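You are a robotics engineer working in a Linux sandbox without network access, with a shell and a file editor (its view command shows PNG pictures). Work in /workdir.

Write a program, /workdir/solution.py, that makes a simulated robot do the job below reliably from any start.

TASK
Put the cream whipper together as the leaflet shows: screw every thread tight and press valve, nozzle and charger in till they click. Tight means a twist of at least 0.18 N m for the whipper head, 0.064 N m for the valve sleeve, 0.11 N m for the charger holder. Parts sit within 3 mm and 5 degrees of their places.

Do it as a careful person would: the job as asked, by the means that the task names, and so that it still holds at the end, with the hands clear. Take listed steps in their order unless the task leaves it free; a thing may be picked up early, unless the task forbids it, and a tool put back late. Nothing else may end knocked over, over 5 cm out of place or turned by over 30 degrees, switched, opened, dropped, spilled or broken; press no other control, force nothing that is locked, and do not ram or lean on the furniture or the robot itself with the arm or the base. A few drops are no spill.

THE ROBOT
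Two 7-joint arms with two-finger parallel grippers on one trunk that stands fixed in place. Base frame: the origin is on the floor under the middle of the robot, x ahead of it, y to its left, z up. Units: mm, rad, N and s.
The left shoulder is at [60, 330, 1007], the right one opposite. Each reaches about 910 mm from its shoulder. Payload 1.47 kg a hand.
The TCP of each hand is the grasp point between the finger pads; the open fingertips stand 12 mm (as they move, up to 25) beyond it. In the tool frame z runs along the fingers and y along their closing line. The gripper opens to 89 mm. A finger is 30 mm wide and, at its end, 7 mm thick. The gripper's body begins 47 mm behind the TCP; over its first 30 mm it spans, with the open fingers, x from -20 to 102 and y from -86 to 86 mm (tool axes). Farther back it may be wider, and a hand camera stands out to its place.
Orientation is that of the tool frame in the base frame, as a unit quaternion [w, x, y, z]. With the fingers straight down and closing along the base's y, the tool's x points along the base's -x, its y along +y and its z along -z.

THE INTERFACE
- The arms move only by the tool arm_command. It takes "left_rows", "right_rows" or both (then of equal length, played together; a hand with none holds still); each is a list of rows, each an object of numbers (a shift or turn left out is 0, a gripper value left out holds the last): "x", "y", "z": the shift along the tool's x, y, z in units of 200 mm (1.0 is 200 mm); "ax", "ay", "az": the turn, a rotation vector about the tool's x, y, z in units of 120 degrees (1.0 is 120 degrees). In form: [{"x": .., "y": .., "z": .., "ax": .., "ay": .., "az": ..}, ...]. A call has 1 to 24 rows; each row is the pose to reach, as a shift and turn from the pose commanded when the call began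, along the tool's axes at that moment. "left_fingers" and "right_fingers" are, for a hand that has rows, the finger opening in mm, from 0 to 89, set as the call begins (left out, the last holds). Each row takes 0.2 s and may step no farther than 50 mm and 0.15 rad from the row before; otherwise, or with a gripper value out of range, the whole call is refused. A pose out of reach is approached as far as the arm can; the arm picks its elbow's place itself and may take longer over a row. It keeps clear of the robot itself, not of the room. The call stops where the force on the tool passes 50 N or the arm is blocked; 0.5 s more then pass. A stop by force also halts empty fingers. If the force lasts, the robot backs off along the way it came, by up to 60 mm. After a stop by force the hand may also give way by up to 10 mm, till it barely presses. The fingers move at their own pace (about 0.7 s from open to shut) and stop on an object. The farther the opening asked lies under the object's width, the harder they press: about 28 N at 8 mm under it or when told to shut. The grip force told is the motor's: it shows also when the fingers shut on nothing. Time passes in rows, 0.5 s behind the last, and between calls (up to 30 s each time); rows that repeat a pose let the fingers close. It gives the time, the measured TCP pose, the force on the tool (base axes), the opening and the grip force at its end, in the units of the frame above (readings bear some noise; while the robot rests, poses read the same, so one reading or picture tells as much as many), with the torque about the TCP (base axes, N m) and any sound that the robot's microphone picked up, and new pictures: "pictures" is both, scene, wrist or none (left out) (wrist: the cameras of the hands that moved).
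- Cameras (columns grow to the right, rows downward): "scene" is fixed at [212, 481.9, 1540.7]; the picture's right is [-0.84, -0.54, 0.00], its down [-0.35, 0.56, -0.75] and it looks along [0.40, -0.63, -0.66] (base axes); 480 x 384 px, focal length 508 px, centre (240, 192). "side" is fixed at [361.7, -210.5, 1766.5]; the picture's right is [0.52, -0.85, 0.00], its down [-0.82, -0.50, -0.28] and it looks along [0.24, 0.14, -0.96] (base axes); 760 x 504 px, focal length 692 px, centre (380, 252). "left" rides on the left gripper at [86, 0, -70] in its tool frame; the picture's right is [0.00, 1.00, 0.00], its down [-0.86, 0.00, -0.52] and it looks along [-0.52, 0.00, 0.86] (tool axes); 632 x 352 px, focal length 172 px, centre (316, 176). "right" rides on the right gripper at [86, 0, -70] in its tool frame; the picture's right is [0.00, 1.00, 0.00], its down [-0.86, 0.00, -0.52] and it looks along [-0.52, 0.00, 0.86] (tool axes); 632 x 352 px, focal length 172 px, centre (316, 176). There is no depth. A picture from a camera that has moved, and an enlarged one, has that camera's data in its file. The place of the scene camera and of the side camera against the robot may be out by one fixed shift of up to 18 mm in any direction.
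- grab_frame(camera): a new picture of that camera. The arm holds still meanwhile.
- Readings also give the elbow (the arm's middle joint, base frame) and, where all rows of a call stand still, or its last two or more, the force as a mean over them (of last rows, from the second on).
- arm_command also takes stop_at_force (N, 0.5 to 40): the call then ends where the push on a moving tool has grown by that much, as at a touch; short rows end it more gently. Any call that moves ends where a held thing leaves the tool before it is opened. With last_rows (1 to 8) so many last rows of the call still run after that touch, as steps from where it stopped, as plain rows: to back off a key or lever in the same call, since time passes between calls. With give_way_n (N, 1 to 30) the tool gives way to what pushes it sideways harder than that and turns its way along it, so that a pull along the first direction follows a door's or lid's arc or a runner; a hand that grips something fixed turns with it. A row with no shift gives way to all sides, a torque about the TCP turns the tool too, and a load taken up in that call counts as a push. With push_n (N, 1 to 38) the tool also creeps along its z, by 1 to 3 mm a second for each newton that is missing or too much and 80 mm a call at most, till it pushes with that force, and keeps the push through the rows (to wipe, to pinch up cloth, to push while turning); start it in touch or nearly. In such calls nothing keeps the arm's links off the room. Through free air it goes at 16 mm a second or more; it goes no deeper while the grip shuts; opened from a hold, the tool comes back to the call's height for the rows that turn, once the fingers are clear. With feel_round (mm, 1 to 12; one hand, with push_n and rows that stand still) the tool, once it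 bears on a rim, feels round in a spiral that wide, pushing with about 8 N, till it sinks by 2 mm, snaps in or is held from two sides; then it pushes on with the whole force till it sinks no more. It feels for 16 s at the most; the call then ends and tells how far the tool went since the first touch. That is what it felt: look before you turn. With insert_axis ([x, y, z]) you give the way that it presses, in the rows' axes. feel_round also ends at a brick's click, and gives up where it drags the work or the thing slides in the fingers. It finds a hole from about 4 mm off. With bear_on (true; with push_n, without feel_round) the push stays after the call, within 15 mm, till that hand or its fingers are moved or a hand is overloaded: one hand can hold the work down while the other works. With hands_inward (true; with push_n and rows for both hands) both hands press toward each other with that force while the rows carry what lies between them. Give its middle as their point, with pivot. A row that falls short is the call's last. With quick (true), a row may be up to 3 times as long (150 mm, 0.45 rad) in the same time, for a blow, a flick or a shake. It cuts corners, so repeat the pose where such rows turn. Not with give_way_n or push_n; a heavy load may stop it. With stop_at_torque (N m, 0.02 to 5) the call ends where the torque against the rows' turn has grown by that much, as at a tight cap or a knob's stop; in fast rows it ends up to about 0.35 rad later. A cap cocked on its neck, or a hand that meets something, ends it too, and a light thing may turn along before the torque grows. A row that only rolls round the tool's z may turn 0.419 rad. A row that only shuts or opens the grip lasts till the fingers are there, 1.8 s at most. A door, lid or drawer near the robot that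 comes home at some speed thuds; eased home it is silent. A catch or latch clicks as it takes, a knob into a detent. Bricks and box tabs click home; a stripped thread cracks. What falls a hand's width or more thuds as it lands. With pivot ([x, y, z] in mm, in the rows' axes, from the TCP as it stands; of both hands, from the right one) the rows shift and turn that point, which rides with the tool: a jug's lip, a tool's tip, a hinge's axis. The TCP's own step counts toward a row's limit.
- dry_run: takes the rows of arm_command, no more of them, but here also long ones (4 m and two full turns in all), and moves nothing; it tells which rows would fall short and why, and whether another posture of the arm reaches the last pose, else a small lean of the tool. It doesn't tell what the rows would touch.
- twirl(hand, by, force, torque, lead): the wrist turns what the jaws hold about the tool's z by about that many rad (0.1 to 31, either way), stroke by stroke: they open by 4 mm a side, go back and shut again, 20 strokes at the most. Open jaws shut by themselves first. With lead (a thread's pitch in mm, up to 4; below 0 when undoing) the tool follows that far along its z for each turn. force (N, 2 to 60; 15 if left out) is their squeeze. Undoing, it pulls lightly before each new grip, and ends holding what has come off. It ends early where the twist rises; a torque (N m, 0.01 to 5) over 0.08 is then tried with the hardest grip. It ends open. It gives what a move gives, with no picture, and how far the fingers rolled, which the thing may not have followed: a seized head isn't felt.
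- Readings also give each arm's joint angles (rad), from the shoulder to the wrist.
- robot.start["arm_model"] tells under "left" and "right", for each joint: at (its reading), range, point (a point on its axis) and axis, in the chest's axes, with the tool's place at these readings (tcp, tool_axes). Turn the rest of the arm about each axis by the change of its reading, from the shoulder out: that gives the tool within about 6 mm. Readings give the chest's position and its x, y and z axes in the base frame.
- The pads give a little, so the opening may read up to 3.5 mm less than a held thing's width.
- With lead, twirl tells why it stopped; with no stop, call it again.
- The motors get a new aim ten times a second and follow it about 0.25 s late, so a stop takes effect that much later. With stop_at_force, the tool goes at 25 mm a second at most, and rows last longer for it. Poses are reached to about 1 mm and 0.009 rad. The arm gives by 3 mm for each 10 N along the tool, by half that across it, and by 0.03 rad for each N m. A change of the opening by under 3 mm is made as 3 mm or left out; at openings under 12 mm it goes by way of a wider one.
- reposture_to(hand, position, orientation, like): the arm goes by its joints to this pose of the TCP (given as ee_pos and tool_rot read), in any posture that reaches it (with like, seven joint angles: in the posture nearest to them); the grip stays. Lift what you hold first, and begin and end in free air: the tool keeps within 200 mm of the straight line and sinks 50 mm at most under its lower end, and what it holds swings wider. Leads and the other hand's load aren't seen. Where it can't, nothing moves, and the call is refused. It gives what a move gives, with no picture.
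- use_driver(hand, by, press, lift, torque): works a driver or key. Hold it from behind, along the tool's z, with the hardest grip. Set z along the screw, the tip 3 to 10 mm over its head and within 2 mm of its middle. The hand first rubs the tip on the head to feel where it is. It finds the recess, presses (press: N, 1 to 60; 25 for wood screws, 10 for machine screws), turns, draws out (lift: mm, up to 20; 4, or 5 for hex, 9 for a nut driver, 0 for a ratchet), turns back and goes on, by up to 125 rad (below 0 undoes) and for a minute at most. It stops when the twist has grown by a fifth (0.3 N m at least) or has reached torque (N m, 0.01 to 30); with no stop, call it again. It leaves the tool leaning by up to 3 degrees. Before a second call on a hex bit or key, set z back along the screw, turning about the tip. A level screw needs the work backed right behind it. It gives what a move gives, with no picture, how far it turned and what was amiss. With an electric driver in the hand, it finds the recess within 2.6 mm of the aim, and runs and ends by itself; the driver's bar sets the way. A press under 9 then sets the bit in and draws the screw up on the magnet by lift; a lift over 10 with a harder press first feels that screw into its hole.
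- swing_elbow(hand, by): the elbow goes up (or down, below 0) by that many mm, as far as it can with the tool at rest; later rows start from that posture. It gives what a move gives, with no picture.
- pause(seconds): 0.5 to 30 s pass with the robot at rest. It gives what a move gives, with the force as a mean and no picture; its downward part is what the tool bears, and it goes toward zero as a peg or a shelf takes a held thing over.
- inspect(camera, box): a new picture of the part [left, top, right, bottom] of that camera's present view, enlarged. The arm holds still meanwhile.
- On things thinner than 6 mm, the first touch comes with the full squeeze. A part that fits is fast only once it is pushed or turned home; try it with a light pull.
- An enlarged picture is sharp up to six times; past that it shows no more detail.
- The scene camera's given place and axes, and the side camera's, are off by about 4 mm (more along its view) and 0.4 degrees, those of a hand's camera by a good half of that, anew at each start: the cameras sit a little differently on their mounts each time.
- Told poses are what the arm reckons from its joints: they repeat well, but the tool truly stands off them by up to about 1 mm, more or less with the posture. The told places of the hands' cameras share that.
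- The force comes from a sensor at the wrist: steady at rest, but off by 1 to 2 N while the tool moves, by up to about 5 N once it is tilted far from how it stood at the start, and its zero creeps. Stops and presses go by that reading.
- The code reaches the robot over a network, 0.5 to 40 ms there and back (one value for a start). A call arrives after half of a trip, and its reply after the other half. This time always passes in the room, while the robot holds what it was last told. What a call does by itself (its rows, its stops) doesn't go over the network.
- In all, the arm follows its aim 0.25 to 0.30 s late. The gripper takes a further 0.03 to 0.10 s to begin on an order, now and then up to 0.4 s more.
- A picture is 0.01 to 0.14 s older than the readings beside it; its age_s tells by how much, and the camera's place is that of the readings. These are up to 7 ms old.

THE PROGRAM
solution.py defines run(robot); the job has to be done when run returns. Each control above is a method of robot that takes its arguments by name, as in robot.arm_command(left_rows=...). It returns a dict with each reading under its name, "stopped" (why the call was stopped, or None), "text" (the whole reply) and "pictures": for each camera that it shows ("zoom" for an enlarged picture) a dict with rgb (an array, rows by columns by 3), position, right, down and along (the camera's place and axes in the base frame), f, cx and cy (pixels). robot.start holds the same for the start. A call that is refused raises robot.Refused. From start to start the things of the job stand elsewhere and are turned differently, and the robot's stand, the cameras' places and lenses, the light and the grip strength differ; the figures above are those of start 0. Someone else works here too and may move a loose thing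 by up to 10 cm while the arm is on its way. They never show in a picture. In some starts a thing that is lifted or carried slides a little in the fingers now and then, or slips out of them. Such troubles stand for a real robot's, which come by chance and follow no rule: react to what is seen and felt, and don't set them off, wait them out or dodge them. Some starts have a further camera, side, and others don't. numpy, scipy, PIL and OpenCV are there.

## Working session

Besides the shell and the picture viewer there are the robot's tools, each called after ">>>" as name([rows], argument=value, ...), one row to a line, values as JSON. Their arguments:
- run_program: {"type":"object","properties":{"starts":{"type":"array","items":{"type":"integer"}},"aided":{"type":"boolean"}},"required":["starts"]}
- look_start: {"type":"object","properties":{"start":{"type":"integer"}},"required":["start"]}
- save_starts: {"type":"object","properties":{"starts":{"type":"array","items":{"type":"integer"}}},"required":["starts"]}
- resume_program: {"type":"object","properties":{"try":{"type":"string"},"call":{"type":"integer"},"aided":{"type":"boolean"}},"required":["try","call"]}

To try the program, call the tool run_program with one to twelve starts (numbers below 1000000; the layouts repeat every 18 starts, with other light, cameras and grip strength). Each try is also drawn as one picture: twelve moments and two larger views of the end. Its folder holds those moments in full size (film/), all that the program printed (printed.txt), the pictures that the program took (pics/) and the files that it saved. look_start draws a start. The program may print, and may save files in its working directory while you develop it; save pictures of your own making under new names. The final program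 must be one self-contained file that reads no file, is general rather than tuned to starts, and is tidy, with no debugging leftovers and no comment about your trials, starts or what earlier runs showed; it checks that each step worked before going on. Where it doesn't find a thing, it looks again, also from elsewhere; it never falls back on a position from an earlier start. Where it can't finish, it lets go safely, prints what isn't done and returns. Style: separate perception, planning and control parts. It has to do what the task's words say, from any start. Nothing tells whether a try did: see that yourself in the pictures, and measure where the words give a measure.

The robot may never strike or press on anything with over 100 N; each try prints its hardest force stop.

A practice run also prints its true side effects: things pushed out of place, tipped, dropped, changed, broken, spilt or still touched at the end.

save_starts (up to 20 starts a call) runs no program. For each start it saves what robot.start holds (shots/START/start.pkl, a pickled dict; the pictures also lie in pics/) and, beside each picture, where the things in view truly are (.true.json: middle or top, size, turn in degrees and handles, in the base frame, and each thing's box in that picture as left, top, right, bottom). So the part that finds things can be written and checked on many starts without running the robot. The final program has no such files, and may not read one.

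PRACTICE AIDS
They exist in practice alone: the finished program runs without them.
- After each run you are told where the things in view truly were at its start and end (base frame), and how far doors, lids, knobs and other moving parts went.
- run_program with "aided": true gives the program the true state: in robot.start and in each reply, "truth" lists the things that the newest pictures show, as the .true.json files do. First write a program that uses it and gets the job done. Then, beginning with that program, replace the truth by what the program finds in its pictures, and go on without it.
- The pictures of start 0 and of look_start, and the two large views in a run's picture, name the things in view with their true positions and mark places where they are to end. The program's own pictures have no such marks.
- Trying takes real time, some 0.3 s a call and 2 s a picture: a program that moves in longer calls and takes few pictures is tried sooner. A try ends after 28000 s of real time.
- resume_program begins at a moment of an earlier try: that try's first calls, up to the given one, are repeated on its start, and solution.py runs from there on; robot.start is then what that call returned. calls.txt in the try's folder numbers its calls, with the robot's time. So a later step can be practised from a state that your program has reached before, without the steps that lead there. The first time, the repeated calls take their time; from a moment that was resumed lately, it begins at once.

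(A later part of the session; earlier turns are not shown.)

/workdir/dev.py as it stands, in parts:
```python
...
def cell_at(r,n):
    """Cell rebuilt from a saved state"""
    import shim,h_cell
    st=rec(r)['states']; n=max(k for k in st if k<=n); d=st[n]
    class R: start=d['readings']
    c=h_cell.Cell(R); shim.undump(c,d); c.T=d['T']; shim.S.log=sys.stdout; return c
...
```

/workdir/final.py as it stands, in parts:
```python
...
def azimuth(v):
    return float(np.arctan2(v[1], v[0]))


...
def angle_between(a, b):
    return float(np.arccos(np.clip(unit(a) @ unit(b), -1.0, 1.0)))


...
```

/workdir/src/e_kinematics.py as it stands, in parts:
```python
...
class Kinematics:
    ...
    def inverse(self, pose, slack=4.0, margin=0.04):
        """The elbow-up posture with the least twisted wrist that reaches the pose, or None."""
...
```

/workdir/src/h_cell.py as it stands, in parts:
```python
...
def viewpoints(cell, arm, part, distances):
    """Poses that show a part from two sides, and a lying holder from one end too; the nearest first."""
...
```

```bash
cd /workdir && cat src/j_job.py; cat shim_solution.py; cat build.py
```

```text
from i_handle import *
# ---8<---
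# ============================================================================ control: fitting

# tight is the twist asked for, tips the fingertips' height on the part, lift what frees them between strokes.
Thread = namedtuple('Thread', 'pitch tight tips lift')
THREADS = {HEAD: Thread(3.0, 0.18, 8.0, 12.0), SLEEVE: Thread(1.5, 0.064, 16.0, 0.0), HOLDER: Thread(2.0, 0.11, 66.5, 0.0)}
THREAD_TURNS = 3.0
PINCH_HEIGHTS = {VALVE: 13.0, NOZZLE: 3.0}


def put_on(cell):
    """Set the right hand's load on its seat, and press it in if it is one that clicks."""
    arm, part = cell.right, cell.right.load.part
    for _ in range(3):
        cell.travel(arm, lookout(part, plan_fitting(cell)))
        view = arm.look(cell.seat(part).p, 200.0)
        sight_whipper(cell, [view], [(part, arm.pose * arm.load.held)], yaw_slack=0.002)
        sight_load(arm)
        tool = plan_fitting(cell)
        above = tool.shifted((SEATS[part].entry + 7.0) * UP)
        arm.go(above, 12.0)
        if lower(cell, tool):
            let_go(cell, arm, arm.load.width + 12.0)
            cell.note(part, Pose(cell.seat(part).p + slack_of(part) * UP, cell.poses[part].R))
            return
        arm.go(Pose(np.r_[arm.aim.p[:2], above.p[2] + 9.0], arm.aim.R), 5.0)
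    raise Setback(f'the {part.name} did not go onto its seat')


def plan_fitting(cell):
    tool = cell.planner(cell.right).fitting_pose(cell.right.load, cell.poses[BOTTLE])
    if tool is None:
        raise Setback(f'the {cell.right.load.part.name} cannot be fitted as it is held')
    return tool


def slack_of(part):
    """How far above its seat a part rests before it is screwed down."""
    return THREAD_TURNS * THREADS[part].pitch if part in THREADS else 0.0


def lower(cell, tool):
    """Bring the load down by feel, toward the tool's pose for its seat; tells whether it went in."""
    arm, part = cell.right, cell.right.load.part
    entry, heard = SEATS[part].entry, len(arm.sounds)

    def height():
        return arm.pose.p[2] - tool.p[2]

    def push(force, **options):
        arm.follow([arm.aim], push_n=force, insert_axis=(-UP @ arm.aim.R).tolist(), **options)

    arm.touch(tool.shifted((slack_of(part) - 2.0) * UP), 3.0, 1.5)
    if part is SEAL:
        return height() < entry - 1.0
    if part in THREADS:
        if height() > slack_of(part) + 2.5:
            push(6.0, feel_round=3.0)
            arm.touch(Pose(np.r_[arm.aim.p[:2], tool.p[2] + slack_of(part) - 2.0], arm.aim.R), 3.0, 1.5)
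        return height() < slack_of(part) + 3.0
    if not note_snap(cell, part, heard):
        push(13.0, feel_round=3.0)
    return note_snap(cell, part, heard) or height() < entry - 4.0


def note_snap(cell, part, since):
    """Whether a part is fast, which it is once it has been heard to click."""
    if 'snap' in cell.right.sounds[since:]:
        cell.fast.add(part)
    return part in cell.fast


def straddling(cell, direction, tolerance, wish):
    """The right hand's bearing with the fingers to both sides of a direction and the wrist wound back about as wished."""
    radial = azimuth(cell.poses[BOTTLE].p - cell.right.kinematics.shoulder)
    bearings = radial + np.linspace(-2.6, 2.6, 105)
    return min(bearings[np.abs(np.sin(bearings - direction)) <= tolerance], key=lambda b: abs(b - radial - wish))


def free_opening(part):
    """The opening at which the fingers can go round a part on the whipper."""
    return 89.0 if part is HEAD else 2 * part.radius + 12.0


def hover(cell, part, bearing, opening=None):
    """Bring the right hand, pointing down, over a part that stands on its seat."""
    cell.right.spread(free_opening(part) if opening is None else opening)
    cell.travel(cell.right, Pose(cell.poses[part](part.length * UP) + 52.0 * UP, tool_axes(bearing)))


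def press(cell, part):
    """Push a part that stands on its seat home from above, with the fingertips."""
    arm, pose, opening = cell.right, cell.poses[part], 30.0 if part is SEAL else 0.0
    hover(cell, part, straddling(cell, azimuth(pose.z) + np.pi / 2, 0.1 if part is SEAL else 1.0, 0.0), opening)
    home, heard = Pose(cell.seat(part).p + (part.length + finger_tip(opening)) * UP, arm.aim.R), len(arm.sounds)
    arm.touch(Pose(np.r_[arm.aim.p[:2], home.p[2] - 2.0], home.R), 3.0, 2.0)
    inward = (home.p - arm.aim.p) * [1, 1, 0] * (part is SEAL)
    arm.follow([arm.aim.shifted(share * inward) for share in ramp(np.arange(12), 3, 9)], push_n=6.0 if part is SEAL else 18.0)
    note_snap(cell, part, heard)
    arm.go(arm.aim.shifted(30.0 * UP), 10.0)


def rolled(tool, angle, pitch=0.0):
    return tool * Pose([0, 0, pitch * angle / (2 * np.pi)], rot_z(angle))


def roll(cell, angle, step):
    arm = cell.right
    angles = np.linspace(0.0, angle, int(abs(angle) / step) + 2)[1:]
    arm.expect_free(arm.play([rolled(arm.aim, so_far) for so_far in angles]))


@contextlib.contextmanager
def holding(cell, part, tips, bearing, lift):
    """Grip a part on the whipper from above, with the fingertips at some height over its seat; then let go and rise."""
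    arm, width = cell.right, 2 * GRIP_ZONES[part].radius
    roll(cell, cell.planner(arm).stance(arm.aim, arm.joints)[6] - bearing, 0.4)
    if arm.touch(Pose(cell.seat(part).p + (tips + finger_tip(width)) * UP, tool_axes(bearing)), 5.0, 4.0) > 2.0:
        raise Setback(f'the fingers met something on their way round the {part.name}')
    try:
        arm.grip(width - 10.0)
        if abs(arm.opening - width) > 3.5:
            raise Setback(f'the fingers did not close on the {part.name}')
        yield
    finally:
        arm.grip(free_opening(part))
    arm.go(arm.aim.shifted(lift * UP))


def screw(cell, part):
    """Turn a part down its thread from above, stroke by stroke, until it is tight."""
    arm, thread, pose = cell.right, THREADS[part], cell.poses[part]
    slack, turned = np.clip(pose.p[2] - cell.seat(part).p[2], 0.0, slack_of(part)), 0.0

    def wound_back():
        return straddling(cell, azimuth(pose.R[:, 1]) - turned, 0.5 if part is HEAD else 1.0, 2.6)

    hover(cell, part, wound_back())
    zero = arm.twist()
    while turned < 2 * np.pi * (THREAD_TURNS + 1.5):
        height = max(slack - thread.pitch * turned / (2 * np.pi), 0.75 * thread.pitch)
        with holding(cell, part, height + thread.tips, wound_back(), thread.lift):
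            start = arm.joints[6]
            seated = run_down(arm, thread)
            tight = seated and part is not HOLDER and tighten(arm, thread, zero)
            turned += max(arm.joints[6] - start, 0.3)
        if seated and part is HOLDER:
            # The nozzle leaves room for a deep grip only while the fingers stand to both sides of it.
            with holding(cell, part, 52.0, straddling(cell, azimuth(cell.seat(part).R[:, 0]) + 0.3, 0.05, 0.5), 17.0):
                tight = tighten(arm, thread, zero)
        cell.note(part, Pose(pose.p - min(slack, thread.pitch * turned / (2 * np.pi)) * UP, rot_z(-turned) @ pose.R))
        if tight:
            cell.fast.add(part)
            arm.go(arm.aim.shifted(35.0 * UP))
            return
    raise Setback(f'the {part.name} did not come tight')


def run_down(arm, thread):
    """Turn as far as the wrist goes; tells whether the twist rose on the way."""
    angles = np.arange(0.2, min(2.1 - arm.joints[6], 4.85), 0.2)
    reply = arm.follow([rolled(arm.aim, angle, thread.pitch) for angle in angles],
                       stop_at_torque=float(np.clip(0.8 * thread.tight, 0.08, 0.12)))
    if reply['stopped'] and 'torque' not in reply['stopped']:
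        arm.expect_free(reply)
    return bool(reply['stopped'])


def tighten(arm, thread, zero):
    """Turn on in small steps, measuring the twist; tells whether it is well over what is asked."""
    twists = [0.0]
    while len(twists) < 12 and max(twists) < 1.4 * thread.tight + 0.04:
        arm.follow([rolled(arm.aim, 0.06)])
        twists.append(arm.twist() - zero)
    return max(twists) > 1.15 * thread.tight + 0.02


def swivel(cell, angle):
    """Turn the whole whipper clockwise by its head, in the loosened left hand."""
    pose = cell.poses[HEAD]
    bearing = straddling(cell, azimuth(pose.R[:, 1]), 0.2, angle / 2)
    hover(cell, HEAD, bearing)
    with holding(cell, HEAD, THREADS[HEAD].tips + 2.0, bearing, 45.0):
        try:
            cell.left.grip(70.0)
            roll(cell, angle, 0.1)
        finally:
            cell.left.grip(45.0)
    cell.note(HEAD, Pose(pose.p, rot_z(-angle) @ pose.R))


def square(cell, part):
    """Set a leaning part upright by pinching it from above, and push it home in that grip."""
    arm, pose = cell.right, cell.poses[part]
    bearing, heard = straddling(cell, azimuth(pose.z) + np.pi / 2, 0.1, 0.0), len(arm.sounds)
    rise = 0.0 if part in cell.fast else np.clip(pose.p[2] - cell.seat(part).p[2], 0.0, SEATS[part].entry)
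    hover(cell, part, bearing)
    with holding(cell, part, rise + PINCH_HEIGHTS[part], bearing, 55.0):
        arm.follow([arm.aim] * 12, push_n=3.0 if part in cell.fast else 14.0)
    note_snap(cell, part, heard)


# ============================================================================ the job

def is_home(cell, part):
    rise = (cell.poses[part](part.middle) - cell.seat(part)(part.middle))[2]
    return rise < 2.0 if part is SEAL else rise < 3.0 and part in cell.fast


def fit_next(cell):
    """One step toward having the leaflet's next part fitted, while the left hand steadies the bottle."""
    part, arm = cell.loose()[0], cell.right
    views = examine(cell, part, arm)
    if np.linalg.norm(cell.poses[part].p - cell.seat(part).p) < 30.0:
        sight_whipper(cell, views, [(part, cell.poses[part])])
    if is_on_whipper(cell, part) and (is_home(cell, part) or cell.attempts[part] < 5):
        fasten(cell, part)
        return
    plan, stuck = next_relay(cell, [part], [arm])
    if plan:
        relay(cell, plan)
    elif stuck:
        cell.unsteady()
    else:
        pick(cell, arm, part, fitting_grasp(cell, part), views)
        put_on(cell)


def fasten(cell, part):
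    """One step toward having a part, just seen on its seat, fast and straight."""
    cell.attempts[part] += 1
    pose, home = cell.poses[part], is_home(cell, part)
    askew, lean = wrap(azimuth(pose.R[:, 0]) - WHIPPER_YAW), np.degrees(angle_between(pose.z, UP))
    leaning = part in PINCH_HEIGHTS and lean > 5.0 if not home else part is NOZZLE and lean > 3.2
    if leaning and cell.attempts[part] < 4:
        square(cell, part)
    elif not home:
        (screw if part in THREADS else press)(cell, part)
    elif part is HEAD and abs(askew) > np.radians(28.0) and cell.attempts[part] < 5:
        swivel(cell, askew)
    else:
        cell.fitted.append(part)
        yaw = azimuth(cell.poses[part if part is HEAD else BOTTLE].R[:, 0])
        cell.note(BOTTLE, Pose(cell.poses[BOTTLE].p, rot_z(yaw)))
        print(f'The {part.name} is fitted.')


def get_clear(cell, arm):
    """Draw a hand away from whatever it is close to."""
    planner = cell.planner(arm)
    if planner.gap([arm.aim], arm.opening, arm.load)[0] < 9.0:
        ways = [[arm.aim.shifted(share * 50.0 * unit(way)) for share in (0.1, 0.3, 0.6, 1.0)]
                for way in (-arm.aim.z, UP, UP - arm.aim.z)]
        arm.go(max(ways, key=lambda way: np.minimum(planner.gap(way, arm.opening, arm.load), 9.0).sum())[-1], 8.0)


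def recover(cell):
    """After a setback: end with empty hands in free air, and a guess at where a lost part has gone."""
    for arm in ([cell.right] if cell.steadying else [cell.right, cell.left]) if cell.room else []:
        if arm.load and not arm.has_hold():
            part, pose = arm.load.part, arm.pose * arm.load.held
            arm.load = None
            cell.note(part, pose.shifted((TABLE - pose(part.skin)[:, 2].min()) * UP))
            if part is not BOTTLE and np.linalg.norm((pose.p - cell.seat(part).p)[:2]) < 12.0:
                cell.note(part, Pose(cell.seat(part).p + slack_of(part) * UP, pose.R))
            cell.examined.discard(part)
        get_clear(cell, arm)
        if not arm.load and abs(arm.joints[2]) > 1.0:
            arm.move(Pose(np.r_[arm.aim.p[:2], 1120.0], arm.aim.R))
            arm.reposture(PARKS[arm.side])
        if arm.load:
            part, pose = arm.load.part, arm.pose * arm.load.held
            rest = Pose(cell.site.place, pose.R) if part is BOTTLE else staging_place(cell, arm, arm.load, pose.p)
            if rest is None:
                raise Setback(f'there is no place to lay the {part.name} down')
            put_down(cell, arm, rest)


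def search(cell):
    """Look for what is missing; the part whose turn it is may have stayed on its seat."""
    part = cell.loose()[0]
    if cell.steadying and part not in cell.poses:
        cell.note(part, cell.seat(part).shifted(slack_of(part) * UP))
        with contextlib.suppress(Setback):
            examine(cell, part)
            return
    survey(cell)


def advance(cell):
    if len(cell.poses) < len(PARTS):
        search(cell)
    elif cell.steadying:
        fit_next(cell)
    else:
        lay_out(cell)


def finish(cell):
    """Leave the work with the hands empty and clear."""
    for step in (lambda: recover(cell), cell.unsteady, lambda: cell.park(cell.right), lambda: cell.park(cell.left)):
        try:
            step()
        except Setback as reason:
            print(f'While drawing back: {reason}.')


def run(robot):
    cell, setbacks, shaken = Cell(robot), 0, False
    for _ in range(150):
        if not cell.loose() or setbacks > 20:
            break
        try:
            if shaken:
                recover(cell)
            shaken = False
            advance(cell)
        except Setback as reason:
            print(f'Setback: {reason}.')
            setbacks, shaken = setbacks + 1, True
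    finish(cell)
    undone = ', '.join(part.name for part in cell.loose())
    print(f'Not fitted: {undone}.' if undone else 'The whipper is together.')
import sys; sys.path[:0]=['/workdir']
import shim
def run(robot): shim.run(robot)
"""python build.py [out] : concatenate src into one file"""
import glob,sys
fs=sorted(glob.glob('/workdir/src/[a-z]_*.py'))
out=open(fs[0]).read().rstrip()+'\n'
for f in fs[1:]:
    out+='\n\n'+open(f).read().split('# ---8<---\n')[1].strip('\n')+'\n'
open(sys.argv[1] if len(sys.argv)>1 else '/workdir/final.py','w').write(out)
print(len(out.split('\n')),'lines')
```

```bash
cd /workdir && cat shim.py && cat ed.py && ls; ls tries 2>/dev/null | tail -20
```

```text
"""Dev wrapper: logs, truth comparison, state saving, resume."""
import sys,time,pickle,os,traceback,copy
sys.path[:0]=['/workdir','/workdir/src']
import j_job as J,h_cell as H,i_handle as I,g_arm as G,d_find as D,f_plan as F
from j_job import *
np.set_printoptions(precision=1,suppress=True,linewidth=200)
NAMES={p.name:p for p in PARTS}
class S: k=0; n=0; t=0; T={}; views=[]; cell=None; log=None; trace=None; states={}; fits=[]
def log(*a): print('%5.0f #%d'%(S.t,S.n),*a,file=S.log,flush=True)
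def patch(n,f):
    for m in (D,F,G,H,I,J):
        if hasattr(m,n): setattr(m,n,f)
_call=G.Arm.call
def call(a,name,**k):
    who=[]; f=sys._getframe(1)
    while f and len(who)<3:
        if f.f_code.co_name not in('follow','play','move','<listcomp>','call','picture','w','<lambda>'): who.append(f.f_code.co_name)
        f=f.f_back
    try: r=_call(a,name,**k)
    except Setback as e: print('REFUSED',name,e,file=S.trace,flush=True); raise
    S.k+=name=='inspect'; S.n+=1; S.t=r.get('t',S.t)
    for t in r.get('truth') or []: S.T[t['name'].split()[-1]]=dict(t,n=S.n)
    a.readings.pop('truth',None)
    if name!='inspect':
        q=a.kinematics.inverse(a.pose,0.,0.); dq=np.abs(a.joints-q).max() if q is not None else 9
        print('%d %.1f %s %s %s p%s b%.0f l%.0f dq%.2f F%s Tz%.3f w%.1f/%.1f %s %s %s'%(S.n,S.t,a.side[0],name[:5],'<'.join(who),a.pose.p,np.degrees(azimuth(a.pose.R[:,1]))+90,np.degrees(angle_between(a.pose.z,-UP)),dq,a.reading('force'),a.reading('ft_torque')[2],a.opening,a.reading('grip_force'),(r['stopped'] or '').split('):')[-1].split(';')[0][:60],r.get('heard') or '',[v for k,v in r.items() if 'first touch' in k] or ''),file=S.trace,flush=True)
    if r.get('heard'): log('  heard',r['heard'],'in',who)
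    if r.get('stopped') and not any(w in r['stopped'] for w in('as much as was asked','torque grew','it sank')): log('  STOP',r['stopped'].split(';')[0][:110],who)
    return r
G.Arm.call=call
_view=G.Arm.view
def view(a,p):
    v=_view(a,p); v.n=S.n
    S.views.append(dict(n=S.n,k=S.k-1,side=a.side,tcp=a.pose.p,opening=a.opening,mount=(a.mount.p,a.mount.R),wood=a.wood,truth=dict(S.T),
        meta={k:x for k,x in p.items() if k!='rgb'},rgb=cv2.imencode('.png',p['rgb'])[1] if p['rgb'].shape[1]>700 else None,who=sys._getframe(2).f_code.co_name,
        poses={k.name:(q.p,q.R) for k,q in S.cell.poses.items()},load=a.load and (a.load.part.name,a.load.held.p,a.load.held.R)))
    return v
G.Arm.view=view
def centre(part,pose): return pose(part.middle+([0,9,6] if part is HEAD else 0))
def err(part,pose):
    t=S.T.get(part.name); c=centre(part,pose); tilt=np.degrees(angle_between(pose.z,UP))
    s='%s at %s tilt%.0f az%.0f'%(part.name,c,tilt,np.degrees(azimuth(pose.z if tilt>45 else pose.R[:,0])))
    if t and S.n-t['n']<25:
        s+=' ERR%s t%s'%(c-t['centre'],t['tilt'])
        if part is HEAD: s+=' dyaw%.0f'%np.degrees(wrap(azimuth(pose.R[:,0])-np.radians(t['yaw'])))
    return s
def wrapf(n,after=None,before=None):
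    f=getattr(J,n)
    def w(*a,**k):
        if before: before(*a)
        r=f(*a,**k)
        if after: after(r,*a)
        return r
    patch(n,w)
def rec(r,cell,part,views,reach):
    log('  see',*([err(part,r.pose),'s%.2f'%r.support] if r else [part.name,'NONE']),[v.n for v in views])
    S.fits.append(('see',part.name,[v.n for v in views],r and (r.pose.p,r.pose.R)))
wrapf('recognise',rec)
wrapf('survey',lambda r,c:[log('  survey',err(p,q)) for p,q in c.poses.items()]+[log('  room',c.room.front,c.room.left,c.room.scale.p,c.room.leaflet.p,c.board.p)],lambda c:log('SURVEY'))
wrapf('confirm',lambda r,c,a,p,v:log('  confirm',err(p,c.poses[p])))
def sw(r,c,*a):
    q=c.poses[BOTTLE]; log('  whipper s%.2f'%r,err(HEAD,c.poses[HEAD]) if HEAD in c.fitted else err(BOTTLE,q))
wrapf('sight_whipper',sw)
def fh(r,part,held,view):
    log('  inhand s%.2f'%r.support,err(part,view.tool*r.pose),'moved',r.pose(part.middle)-held(part.middle),'%.1fdeg'%np.degrees(angle_between(r.pose.z,held.z)),view.n)
wrapf('find_in_hand',fh)
wrapf('pick',lambda r,c,a,p,g,v:log('  holds w%.1f f%.1f'%(a.opening,a.reading('grip_force'))),lambda c,a,p,g,v:log('PICK',a.side,p.name,'cost%.1f open%.0f lean%.0f'%(g.cost,g.opening,np.degrees(angle_between(g.tool.z,-UP)))))
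wrapf('put_down',None,lambda c,a,rest:log('PUT',rest(a.load.part.middle)))
wrapf('steady_bottle',lambda r,c:log('  steady w%.1f f%.1f'%(c.left.opening,c.left.reading('grip_force')),c.site.place),lambda c:log('STEADY'))
wrapf('lower',lambda r,c,tool:log('  lower',r,'off',c.right.pose.p-tool.p))
wrapf('press',None,lambda c,p:log('PRESS',p.name)); wrapf('screw',None,lambda c,p:(log('SCREW',p.name),TW.clear()))
_tw=G.Arm.twist; TW=[]
def tw(a): TW.append(_tw(a)); return TW[-1]
G.Arm.twist=tw
def st(r,a,thread,zero):
    log('  stroke',r,' '.join('%.0f'%(1000*(x-zero)) for x in TW[1:])); del TW[1:]
wrapf('tighten',st); wrapf('swivel',None,lambda c,a:log('PRESS swivel %.2f'%a)); wrapf('square',None,lambda c,p:log('PRESS square'))
_route=Planner.route
def route(*a):
    t=time.time(); r=_route(*a); t=time.time()-t
    if r is None or t>4: log('  route',r and len(r),'%.0fs'%t,a[1].p,a[3].p)
    return r
Planner.route=route
P=lambda q:q and (q.p,q.R)
def dump(c):
    arm=lambda a:dict(mount=P(a.mount),wood=a.wood,aim=P(a.aim),cal=a in c.calibrated,load=a.load and(a.load.part.name,P(a.load.held),a.load.width))
    N=lambda x:[p.name for p in x]
    return dict(arms=[arm(c.left),arm(c.right)],room=c.room and (c.room.front,c.room.left,P(c.room.scale),P(c.room.leaflet)),board=P(c.board),site=c.site and (c.site.place,P(c.site.hold)),
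      poses={p.name:P(q) for p,q in c.poses.items()},fitted=N(c.fitted),steadying=c.steadying,examined=N(c.examined),fast=N(c.fast),readings={k:v for k,v in c.right.readings.items() if k not in('pictures','text')},T=dict(S.T))
def undump(c,d):
    for a,e in zip((c.left,c.right),d['arms']):
        a.mount,a.wood,a.aim=Pose(*e['mount']),e['wood'],Pose(*e['aim'])
        if e['cal']: c.calibrated.add(a)
        if e['load']: a.load=Load(NAMES[e['load'][0]],Pose(*e['load'][1]),e['load'][2])
    if d['room']: c.room=Room(d['room'][0],d['room'][1],Pose(*d['room'][2]),Pose(*d['room'][3])); c.board=Pose(*d['board'])
    if d['site']: h=Pose(*d['site'][1]); c.site=Site(d['site'][0],h,arm_body(c.left.kinematics,c.left.kinematics.inverse(h),h,62.))
    c.poses={NAMES[k]:Pose(*q) for k,q in d['poses'].items()}; c.fitted=[NAMES[k] for k in d['fitted']]; c.steadying=d['steadying']
    c.examined={NAMES[k] for k in d['examined']}; c.fast={NAMES[k] for k in d['fast']}
def adv(c): S.states[S.n]=dump(c); log('-')
wrapf('advance',None,adv)
SB=[]
def pr(s):
    log('>>',s); SB.append(s)
    if len(SB)>=4 and len(set(SB[-4:]))==1: raise KeyboardInterrupt
J.print=pr
def run(robot,resume=None,steps=None):
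    S.log,S.trace=open('log.txt','w'),open('trace.txt','w'); C=H.Cell; t0=time.time()
    def mk(robot):
        if resume:
            d=pickle.load(open(f'/workdir/runs/{resume[0]}/dev.pkl','rb'))['states'][resume[1]]
            class R: start=dict(d['readings'],**{k:v for k,v in robot.start.items() if k!='pictures'}); __getattr__=lambda s,k:getattr(robot,k)
            c=C(R()); undump(c,d); S.n=resume[1]
        else: c=C(robot)
        S.cell=c; return c
    J.Cell=mk
    if steps:
        f=J.advance; k=[0]
        def w(c):
            k[0]+=1
            if k[0]>steps: S.states[S.n]=dump(c); log('-'); raise KeyboardInterrupt
            f(c)
        J.advance=w
    try: J.run(robot)
    except KeyboardInterrupt: pass
    except Exception: log('CRASH',traceback.format_exc()); print(traceback.format_exc()[-600:])
    log('END real %.0fs cpu %.0fs'%(time.time()-t0,time.process_time()))
    pickle.dump(dict(states=S.states,views=S.views,fits=S.fits),open('dev.pkl','wb'))
def sub(f,a,b,n=1):
    import glob
    f=glob.glob(f'/workdir/src/{f}_*.py')[0] if len(f)==1 else f
    s=open(f).read(); assert s.count(a)>=1,(f,a); assert n==0 or s.count(a)==n,(f,a,s.count(a)); open(f,'w').write(s.replace(a,b))
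def between(f,a,b,new):
    """replace from the start of a up to (not including) b"""
    import glob
    f=glob.glob(f'/workdir/src/{f}_*.py')[0] if len(f)==1 else f
    s=open(f).read(); assert s.count(a)==1,(f,a,s.count(a)); i=s.index(a); j=s.index(b,i+1) if b else len(s); open(f,'w').write(s[:i]+new+s[j:])
__pycache__
base0.py
build.py
c0.py
c1.py
c2.py
c3.py
c4.py
c5.py
c6.py
c7.py
cal.pkl
collect1.py
dev.py
dry.py
ed.py
fin.py
final.py
g.py
hd.py
hd2.py
ih.py
ih2.py
k0.py
k1.py
k2.py
k3.py
lg.py
mounts.pkl
p0.py
p1.py
pics
rc.py
ref.pkl
resume_solution.py
runs
s1.py
s2.py
s3.py
s4.py
shim.py
shim_solution.py
shots
solution.py
src
start0
sv.py
t0.py
t1.py
tr.sh
view
xp.py
```

```bash
cd /workdir && cat dev.py lg.py fin.py tr.sh; python lg.py 041 23 | tail -40
```

```text
import pickle,json,glob,numpy as np,cv2
def load(s): return pickle.load(open(f'/workdir/shots/{s}/start.pkl','rb'))
def truth(s):
    T={}
    for f in glob.glob(f'/workdir/shots/{s}/pics/*.true.json'):
        for t in json.load(open(f))['things']: T[t['name']]=t
    return T
def proj(p,X):
    d=np.asarray(X,float)-np.asarray(p['position'])
    z=d@np.asarray(p['along'])
    return np.stack([p['cx']+p['f']*(d@np.asarray(p['right']))/z,p['cy']+p['f']*(d@np.asarray(p['down']))/z],-1)
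def ortho(p,z=780,xr=(350,1000),yr=(-500,600),res=2):
    xs=np.arange(xr[1],xr[0],-res);ys=np.arange(yr[1],yr[0],-res)
    X=np.stack(np.broadcast_arrays(xs[:,None],ys[None],z),-1)
    uv=proj(p,X).astype(np.float32)-0.5
    return cv2.remap(p['rgb'],uv[...,0],uv[...,1],cv2.INTER_LINEAR)
def grid(ims,n):
    h=max(i.shape[0] for i in ims);w=max(i.shape[1] for i in ims)
    ims=[np.pad(i,((0,h-i.shape[0]),(0,w-i.shape[1]),(0,0))) for i in ims]
    while len(ims)%n: ims.append(np.zeros_like(ims[0]))
    return np.vstack([np.hstack(ims[i:i+n]) for i in range(0,len(ims),n)])
def save(name,rgb): cv2.imwrite(f'/workdir/view/{name}.png',np.ascontiguousarray(rgb[:,:,::-1]))
def pic(path):
    p=json.load(open(path.replace('.png','.json')))
    p={k:(np.array(v) if isinstance(v,list) else v) for k,v in p.items()}
    p['rgb']=cv2.imread(path)[:,:,::-1].copy();return p
def plane(p,o,ex,ey,xr,yr,res,step=10,lab=True):
    xs=np.arange(xr[0],xr[1],res);ys=np.arange(yr[0],yr[1],res)
    X=np.asarray(o,float)+xs[None,:,None]*np.asarray(ex)+ys[:,None,None]*np.asarray(ey)
    uv=proj(p,X).astype(np.float32)-0.5
    im=cv2.remap(p['rgb'],uv[...,0],uv[...,1],cv2.INTER_CUBIC)
    im=(255*(im/255.)**0.6).astype(np.uint8);ov=im.copy()
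    for x in np.arange(np.ceil(xr[0]/step)*step,xr[1],step):
        u=int(round((x-xr[0])/res));cv2.line(ov,(u,0),(u,im.shape[0]),(0,255,255),1)
        if lab:cv2.putText(im,'%g'%x,(u+1,10),0,0.33,(255,255,0),1)
    for y in np.arange(np.ceil(yr[0]/step)*step,yr[1],step):
        v=int(round((y-yr[0])/res));cv2.line(ov,(0,v),(im.shape[1],v),(0,255,255),1)
        if lab:cv2.putText(im,'%g'%y,(0,v-1),0,0.33,(255,255,0),1)
    return cv2.addWeighted(im,0.75,ov,0.25,0)
def pk(f): return pickle.load(open(f,'rb'))
def data(s): return pk(f'/workdir/runs/00{6 if s<9 else 7}_start{s}/data.pkl')
def mk(p,mount=None,wood=None):
    from c_fit import View,CAMERA_MOUNT
    return View(p,p['tcp'][0],p.get('w',88.8),mount or CAMERA_MOUNT,wood)
def mosaic(D,h,mount=None):
    from c_fit import stitch
    return mk(stitch(D[h+'_full'],D[h+'_tiles']),mount)
def top(v,z=790,xr=(380,900),yr=(-450,480),res=1.0):
    xs=np.arange(xr[1],xr[0],-res);ys=np.arange(yr[1],yr[0],-res)
    X=np.stack(np.broadcast_arrays(xs[:,None],ys[None],z),-1)
    return cv2.remap(v.rgb,v.project(X).astype(np.float32),None,cv2.INTER_LINEAR)
import sys; sys.path.insert(0,'/workdir/src'); np.set_printoptions(precision=2,suppress=True)

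def draw(v,items,centre=None,size=None,out=None,gamma=0.7):
    """items: (shape,pose[,colour])"""
    from c_fit import visible
    k=1 if size is None else out/size
    im=(255*(v.rgb/255.)**gamma).astype(np.uint8); o=np.zeros(2)
    if centre is not None:
        u=v.project(np.asarray(centre,float)); o=u-size/2
        im=cv2.warpAffine(im,np.array([[k,0,-o[0]*k],[0,k,-o[1]*k]]),(out,out),flags=cv2.INTER_CUBIC)
    im=np.ascontiguousarray(im)
    for it in items:
        ol=it[0] if len(it)==1 else visible(it[0].outline(it[1],v.camera.p,2.0),v)
        for u in (v.project(ol.points)-o)*k: cv2.circle(im,(int(round(u[0]*4)),int(round(u[1]*4))),3,it[2] if len(it)>2 else (0,255,0),-1,cv2.LINE_AA,2)
    return im
def txt(im,t,y=11): cv2.putText(im,t,(2,y),0,0.4,(255,255,0),1,cv2.LINE_AA); return im
def over(s,D=None):
    from a_geometry import Pose
    D=D or data(s); M=pk('/workdir/mounts.pkl')
    return [mosaic(D,h,Pose(*M[s,h])) for h in('left','right')],D['truth']
def rdir(r): return glob.glob(f'/workdir/runs/{int(r):03d}_start*')[0] if str(r).isdigit() else f'/workdir/runs/{r}'
_R={}
def rec(r):
    if r not in _R: _R[r]=pk(rdir(r)+'/dev.pkl')
    return _R[r]
def rview(r,n):
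    from c_fit import View,Pose
    e=[v for v in rec(r)['views'] if v['n']==n][-1]
    rgb=cv2.imdecode(e['rgb'],1) if e['rgb'] is not None else cv2.imread(sorted(glob.glob(rdir(r)+'/pics/*_zoom.png'),key=lambda f:int(f.split('/')[-1].split('_')[0]))[e['k']])[:,:,::-1].copy()
    v=View(dict(e['meta'],rgb=rgb),e['tcp'],e['opening'],Pose(*e['mount']),e['wood']); v.e=e; v.n=n; return v
def cell_at(r,n):
    """Cell rebuilt from a saved state"""
    import shim,h_cell
    st=rec(r)['states']; n=max(k for k in st if k<=n); d=st[n]
    class R: start=d['readings']
    c=h_cell.Cell(R); shim.undump(c,d); c.T=d['T']; shim.S.log=sys.stdout; return c
def film(r,ks,n=3,f=0.5):
    fs=sorted(glob.glob(rdir(r)+'/film/*.png')); save('a',grid([cv2.resize(cv2.imread(fs[k])[:,:,::-1],None,fx=f,fy=f,interpolation=cv2.INTER_AREA) for k in ks],n))
"""compact log: python lg.py RUN [start] [all|from n]"""
import sys,glob,re
r=int(sys.argv[1]); s=sys.argv[2] if len(sys.argv)>2 else '*'
for d in sorted(glob.glob(f'/workdir/runs/{r:03d}_start{s}'),key=lambda d:int(d.split('start')[-1])):
    L=open(d+'/log.txt').read().split('\n'); print('==',d.split('/')[-1])
    if len(sys.argv)>3:
        a=int(sys.argv[3]); b=int(sys.argv[4]) if len(sys.argv)>4 else 10**6
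        for l in L:
            m=re.match(r'\s*\d+ #(\d+) (.*)',l)
            if m and a<=int(m[1])<=b and m[2]!='-': print(m[1],re.sub(r'\s+',' ',m[2])[:170])
            elif not m and l: print(l[:170])
        continue
    out=[];seen={}
    for l in L:
        m=re.match(r'\s*\d+ #(\d+) (.*)',l)
        if not m:
            if l: out.append('\n'+l[:150])
            continue
        n,t=m[1],re.sub(r'\s+',' ',m[2]).strip(); w=t.split()
        if w[0] in('SURVEY','STEADY') and not any(w[0] in o for o in out[:0]) and seen.setdefault(w[0]+'1',n)==n: continue
        if w[0]=='stroke' and w[1]=='True': out.append('T'+str(max(map(int,w[2:]))))
        elif w[0]=='PICK': out.append(f'{w[2][:3]}{"L" if w[1]=="left" else ""}{w[3][4:]}')
        elif w[0]=='PUT': out.append('>')
        elif 'is fitted' in t: out.append(f'[{w[2][:2].upper()}#{n}]')
        elif w[0] in('>>','STOP','CRASH','END','PRESS','stroke','SURVEY','STEADY') or (w[0]=='heard' and 'snap' not in t) or t.startswith('lower False') or 'NONE' in t or t.startswith('route None'):
            k=t[:40]; seen[k]=seen.get(k,0)+1
            if seen[k]<3: out.append(f'<#{n} {t.replace(">> Setback: ","!")[:110]}>')
    print(' '.join(out))
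"""last seen truth of each run: python fin.py RUN"""
import sys,glob
from dev import *
for d in sorted(glob.glob(f'/workdir/runs/{int(sys.argv[1]):03d}_start*'),key=lambda d:int(d.split('start')[-1])):
    R=pk(d+'/dev.pkl'); T=R['views'][-1]['truth']
    print(d.split('_')[-1],' '.join('%s z%d t%d'%(k[:3],T[k]['centre'][2],T[k]['tilt']) for k in('bottle','seal','head','valve','sleeve','nozzle','charger','holder') if k in T))
awk -v a=$2 -v b=$3 '$1>=a && $1<=b' runs/$(printf %03d ${1%%:*})_start${1##*:}/trace.txt | sed -E 's/ +/ /g; s/\[ /[/g; s/arm_c //' | cut -c1-${4:-170}
== 041_start23
bot0.0 > valL0.1 > noz1.5 > holL0.0 > sea0.5 [SE#194] hea0.0 T313 [HE#273] val0.2 [VA#302] <#305 !the hand fell short of its goal.> <#311 !the hand fell short of its goal.> <#323 END real 608s cpu 66s>
```

```bash
cd /workdir && ./tr.sh 41:23 296 323 200; python - <<'E'
from dev import *
import shim
from j_job import *
c=cell_at(41,303) if False else cell_at('041_start23',303)
print(c.poses[SLEEVE].p, c.right.joints)
for p in viewpoints(c,c.right,SLEEVE,(200.,245.,300.,370.,450.)): print(p.p,np.degrees(azimuth(p.R[:,1]))+90,np.degrees(angle_between(p.z,-UP)),c.right.kinematics.inverse(p))
E
```

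```text
296 466.5 r go<let_go<put_on p[524. -427.5 953. ] b82 l93 dq0.65 F[0.6 0. 0.7] Tz0.120 w25.2/0.0 
297 471.7 r travel<examine<fit_next p[437.9 -460.5 1018.9] b-4 l17 dq0.88 F[0.5 0. 0.1] Tz0.000 w25.2/0.0 
298 473.4 r repos reposture<straighten<travel p[438.3 -460.2 1019. ] b-4 l17 dq0.01 F[0.3 -0.2 0.3] Tz0.020 w25.2/0.1 
300 475.2 r travel<examine<fit_next p[452.9 -256.7 1019.2] b-4 l17 dq0.46 F[0.6 -0.3 0.3] Tz0.020 w25.2/0.1 
301 476.5 r repos reposture<straighten<travel p[453.3 -256.9 1019.7] b-4 l17 dq0.01 F[0.4 -0.2 0.1] Tz0.010 w25.2/0.1 
303 479.9 r travel<examine<fit_next p[496.4 -183.8 910.8] b26 l0 dq0.02 F[0.7 0.1 -0.1] Tz0.010 w25.2/0.1 
305 483.5 r travel<examine<fit_next p[452. -0.2 873.7] b-20 l15 dq1.01 F[0.3 -0.2 0.1] Tz0.010 w25.2/0.1 
306 486.1 r recover<run<run p[451. -1.3 1119.8] b-20 l15 dq1.19 F[0.6 -0.2 0.2] Tz-0.010 w25.2/0.1 
307 488.6 r repos reposture<recover<run p[329.3 -400.1 1119.8] b-0 l11 dq0.02 F[0.6 -0.5 0.3] Tz0.020 w25.2/0.0 
308 491.6 r travel<examine<fit_next p[496.2 -183.1 911.1] b26 l0 dq0.36 F[0.4 -0.3 0.5] Tz0.010 w25.2/0.0 
309 492.8 r repos reposture<straighten<travel p[496.3 -183.6 911.4] b26 l0 dq0.36 F[0.6 -0.4 0.5] Tz0.010 w25.2/0.0 
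311 496.8 r travel<examine<fit_next p[449.1 13. 871.7] b-23 l16 dq1.14 F[0.1 0.2 0.4] Tz0.000 w25.2/0.1 
312 499.4 r recover<run<run p[447.9 12.1 1119.9] b-23 l16 dq1.43 F[-0.1 0.2 0.2] Tz-0.010 w25.2/0.1 
313 502.2 r repos reposture<recover<run p[329.9 -400.1 1119.8] b0 l11 dq0.02 F[0.3 -0.2 0. ] Tz0.010 w25.2/0.1 
314 505.4 r travel<examine<fit_next p[496. -183.2 910.7] b26 l0 dq0.36 F[0.3 0.1 0.5] Tz0.010 w25.2/0.1 
315 506.5 r repos reposture<straighten<travel p[496.1 -183.6 910.9] b26 l0 dq0.36 F[0.1 0. 0.4] Tz0.010 w25.2/0.0 
317 510.6 r travel<examine<fit_next p[448.8 12.5 871.7] b-23 l17 dq1.15 F[0.2 0.2 0.6] Tz-0.010 w25.2/0.1 
318 513.1 r recover<run<run p[449.4 11.3 1119.8] b-23 l16 dq1.42 F[0. -0.1 0.3] Tz0.000 w25.2/0.0 
319 515.9 r repos reposture<recover<run p[329.4 -400. 1120.2] b0 l11 dq0.02 F[0.2 -0.5 0.7] Tz0.010 w25.2/0.0 
320 518.9 r travel<examine<fit_next p[496. -183.1 911.2] b26 l0 dq0.36 F[0.2 -0.2 0.7] Tz0.010 w25.2/0.1 
321 520.0 r repos reposture<straighten<travel p[495.9 -183.7 911. ] b26 l0 dq0.36 F[0.3 -0.2 0.2] Tz0.020 w25.2/0.1 
323 524.3 r travel<examine<fit_next p[449.6 12.2 871.5] b-23 l17 dq1.14 F[0.3 -0.3 0.5] Tz0.010 w25.2/0.1 Traceback (most recent call last):
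  File "<stdin>", line 5, in <module>
TypeError: pr() takes 1 positional argument but 2 were given
```

```bash
cd /workdir && for r in 035 036 041; do for d in runs/${r}_start*; do n=$(grep -c "slipped out" $d/log.txt); if [ $n -gt 0 ]; then echo -n "$(basename $d): "; grep "slipped out" $d/log.txt | sed -E 's/ *[0-9]+ #([0-9]+) >> Setback: the ([a-z]+).*/\1 \2/' | while read k p; do echo -n "$p@$k z$(awk -v k=$k '$1==k' $d/trace.txt | sed -E 's/.*p\[ *[-0-9.]+ +[-0-9.]+ +([0-9]+).*/\1/'), "; done; echo; fi; done; done; ls runs | grep -c -E "^(035|036|041)"
```

```text
30
```

```bash
cd /workdir && grep -h ">> Setback" runs/0{35,36,41}_start*/log.txt | sed -E 's/.*Setback: //' | sort | uniq -c | sort -rn | cut -c1-150; for d in runs/0{35,36,41}_start*; do grep "Setback: the held" $d/log.txt | sed -E 's/ *[0-9]+ #([0-9]+) .*/\1/' | while read k; do p=$(awk -v k=$k '{n=substr($2,2)+0} n<=k && $3=="PICK" {p=$5} END{print p}' $d/log.txt); echo -n "$(basename $d | sed 's/_start/:/') $p z$(awk -v k=$k '$1==k' $d/trace.txt | sed -E 's/.*p\[ *[-0-9.]+ +[-0-9.]+ +([0-9]+).*/\1/'); "; done; done
```

```text
     10 the sleeve cannot be grasped.
     10 not found: seal.
      9 the seal is not where it was.
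      9 the seal cannot be grasped.
      8 the head is not where it was.
      8 not found: sleeve.
      6 there is no free way for the hand.
      5 the sleeve has moved.
      5 the hand fell short of its goal.
      3 the sleeve is not where it was.
      2 the left hand cannot get at the bottle.
      2 the holder did not go onto its seat.
      2 the fingers met something on their way to the charger.
      2 the charger cannot be grasped.
      2 stopped in row 6 (right hand): the held thing left the tool.
      2 stopped in row 5 (right hand): the held thing left the tool.
      2 stopped in row 17 (right hand): the held thing left the tool.
      1 the valve has moved.
      1 the valve cannot be grasped.
      1 the sleeve cannot be fitted as it is held.
      1 the seal has moved.
      1 the seal does not show in the hand.
      1 the nozzle has moved.
      1 the nozzle cannot be fitted as it is held.
      1 the fingers met something on their way to the nozzle.
      1 the fingers met something on their way to the holder.
      1 the fingers did not close on the valve.
      1 the fingers did not close on the seal.
      1 stopped in row 9 (right hand): the arm was blocked.
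      1 stopped in row 8 (left hand): the held thing left the tool.
      1 stopped in row 4 (right hand): the held thing left the tool.
      1 stopped in row 3 (right hand): the held thing left the tool.
      1 stopped in row 23 (right hand): the held thing left the tool.
      1 stopped in row 18 (right hand): the held thing left the tool.
      1 stopped in row 15 (right hand): the held thing left the tool.
      1 stopped in row 15 (left hand): the held thing left the tool.
      1 stopped in row 11 (right hand): the held thing left the tool.
      1 stopped in row 10 (right hand): the held thing left the tool.
      1 stopped in row 1 (right hand): the held thing left the tool.
      1 reposture_to was refused: it found no way there; nothing moved.
      1 not found: valve.
```

```bash
cd /workdir && for d in runs/0{35,36,41}_start*; do grep "Setback: .*held thing left" $d/log.txt | sed -E 's/ *[0-9]+ #([0-9]+) .*/\1/' | while read k; do p=$(awk -v k=$k '{n=substr($2,2)+0} n<=k && $3=="PICK" {p=$5} END{print p}' $d/log.txt); echo -n "$(basename $d | sed 's/_start/:/') $p z$(awk -v k=$k '$1==k' $d/trace.txt | sed -E 's/.*p\[ *[-0-9.]+ +[-0-9.]+ +([0-9]+).*/\1/'); "; done; done
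```

```text
035:2 bottle z940; 036:10 charger z846; 036:10 seal z830; 036:12 bottle z937; 036:14 charger z839; 036:17 charger z858; 036:6 charger z836; 036:6 charger z888; 036:9 valve z858; 041:22 charger z869; 041:26 bottle z938; 041:26 seal z948; 041:26 charger z843; 041:26 charger z850; 041:27 nozzle z837; 041:27 valve z937; 
```

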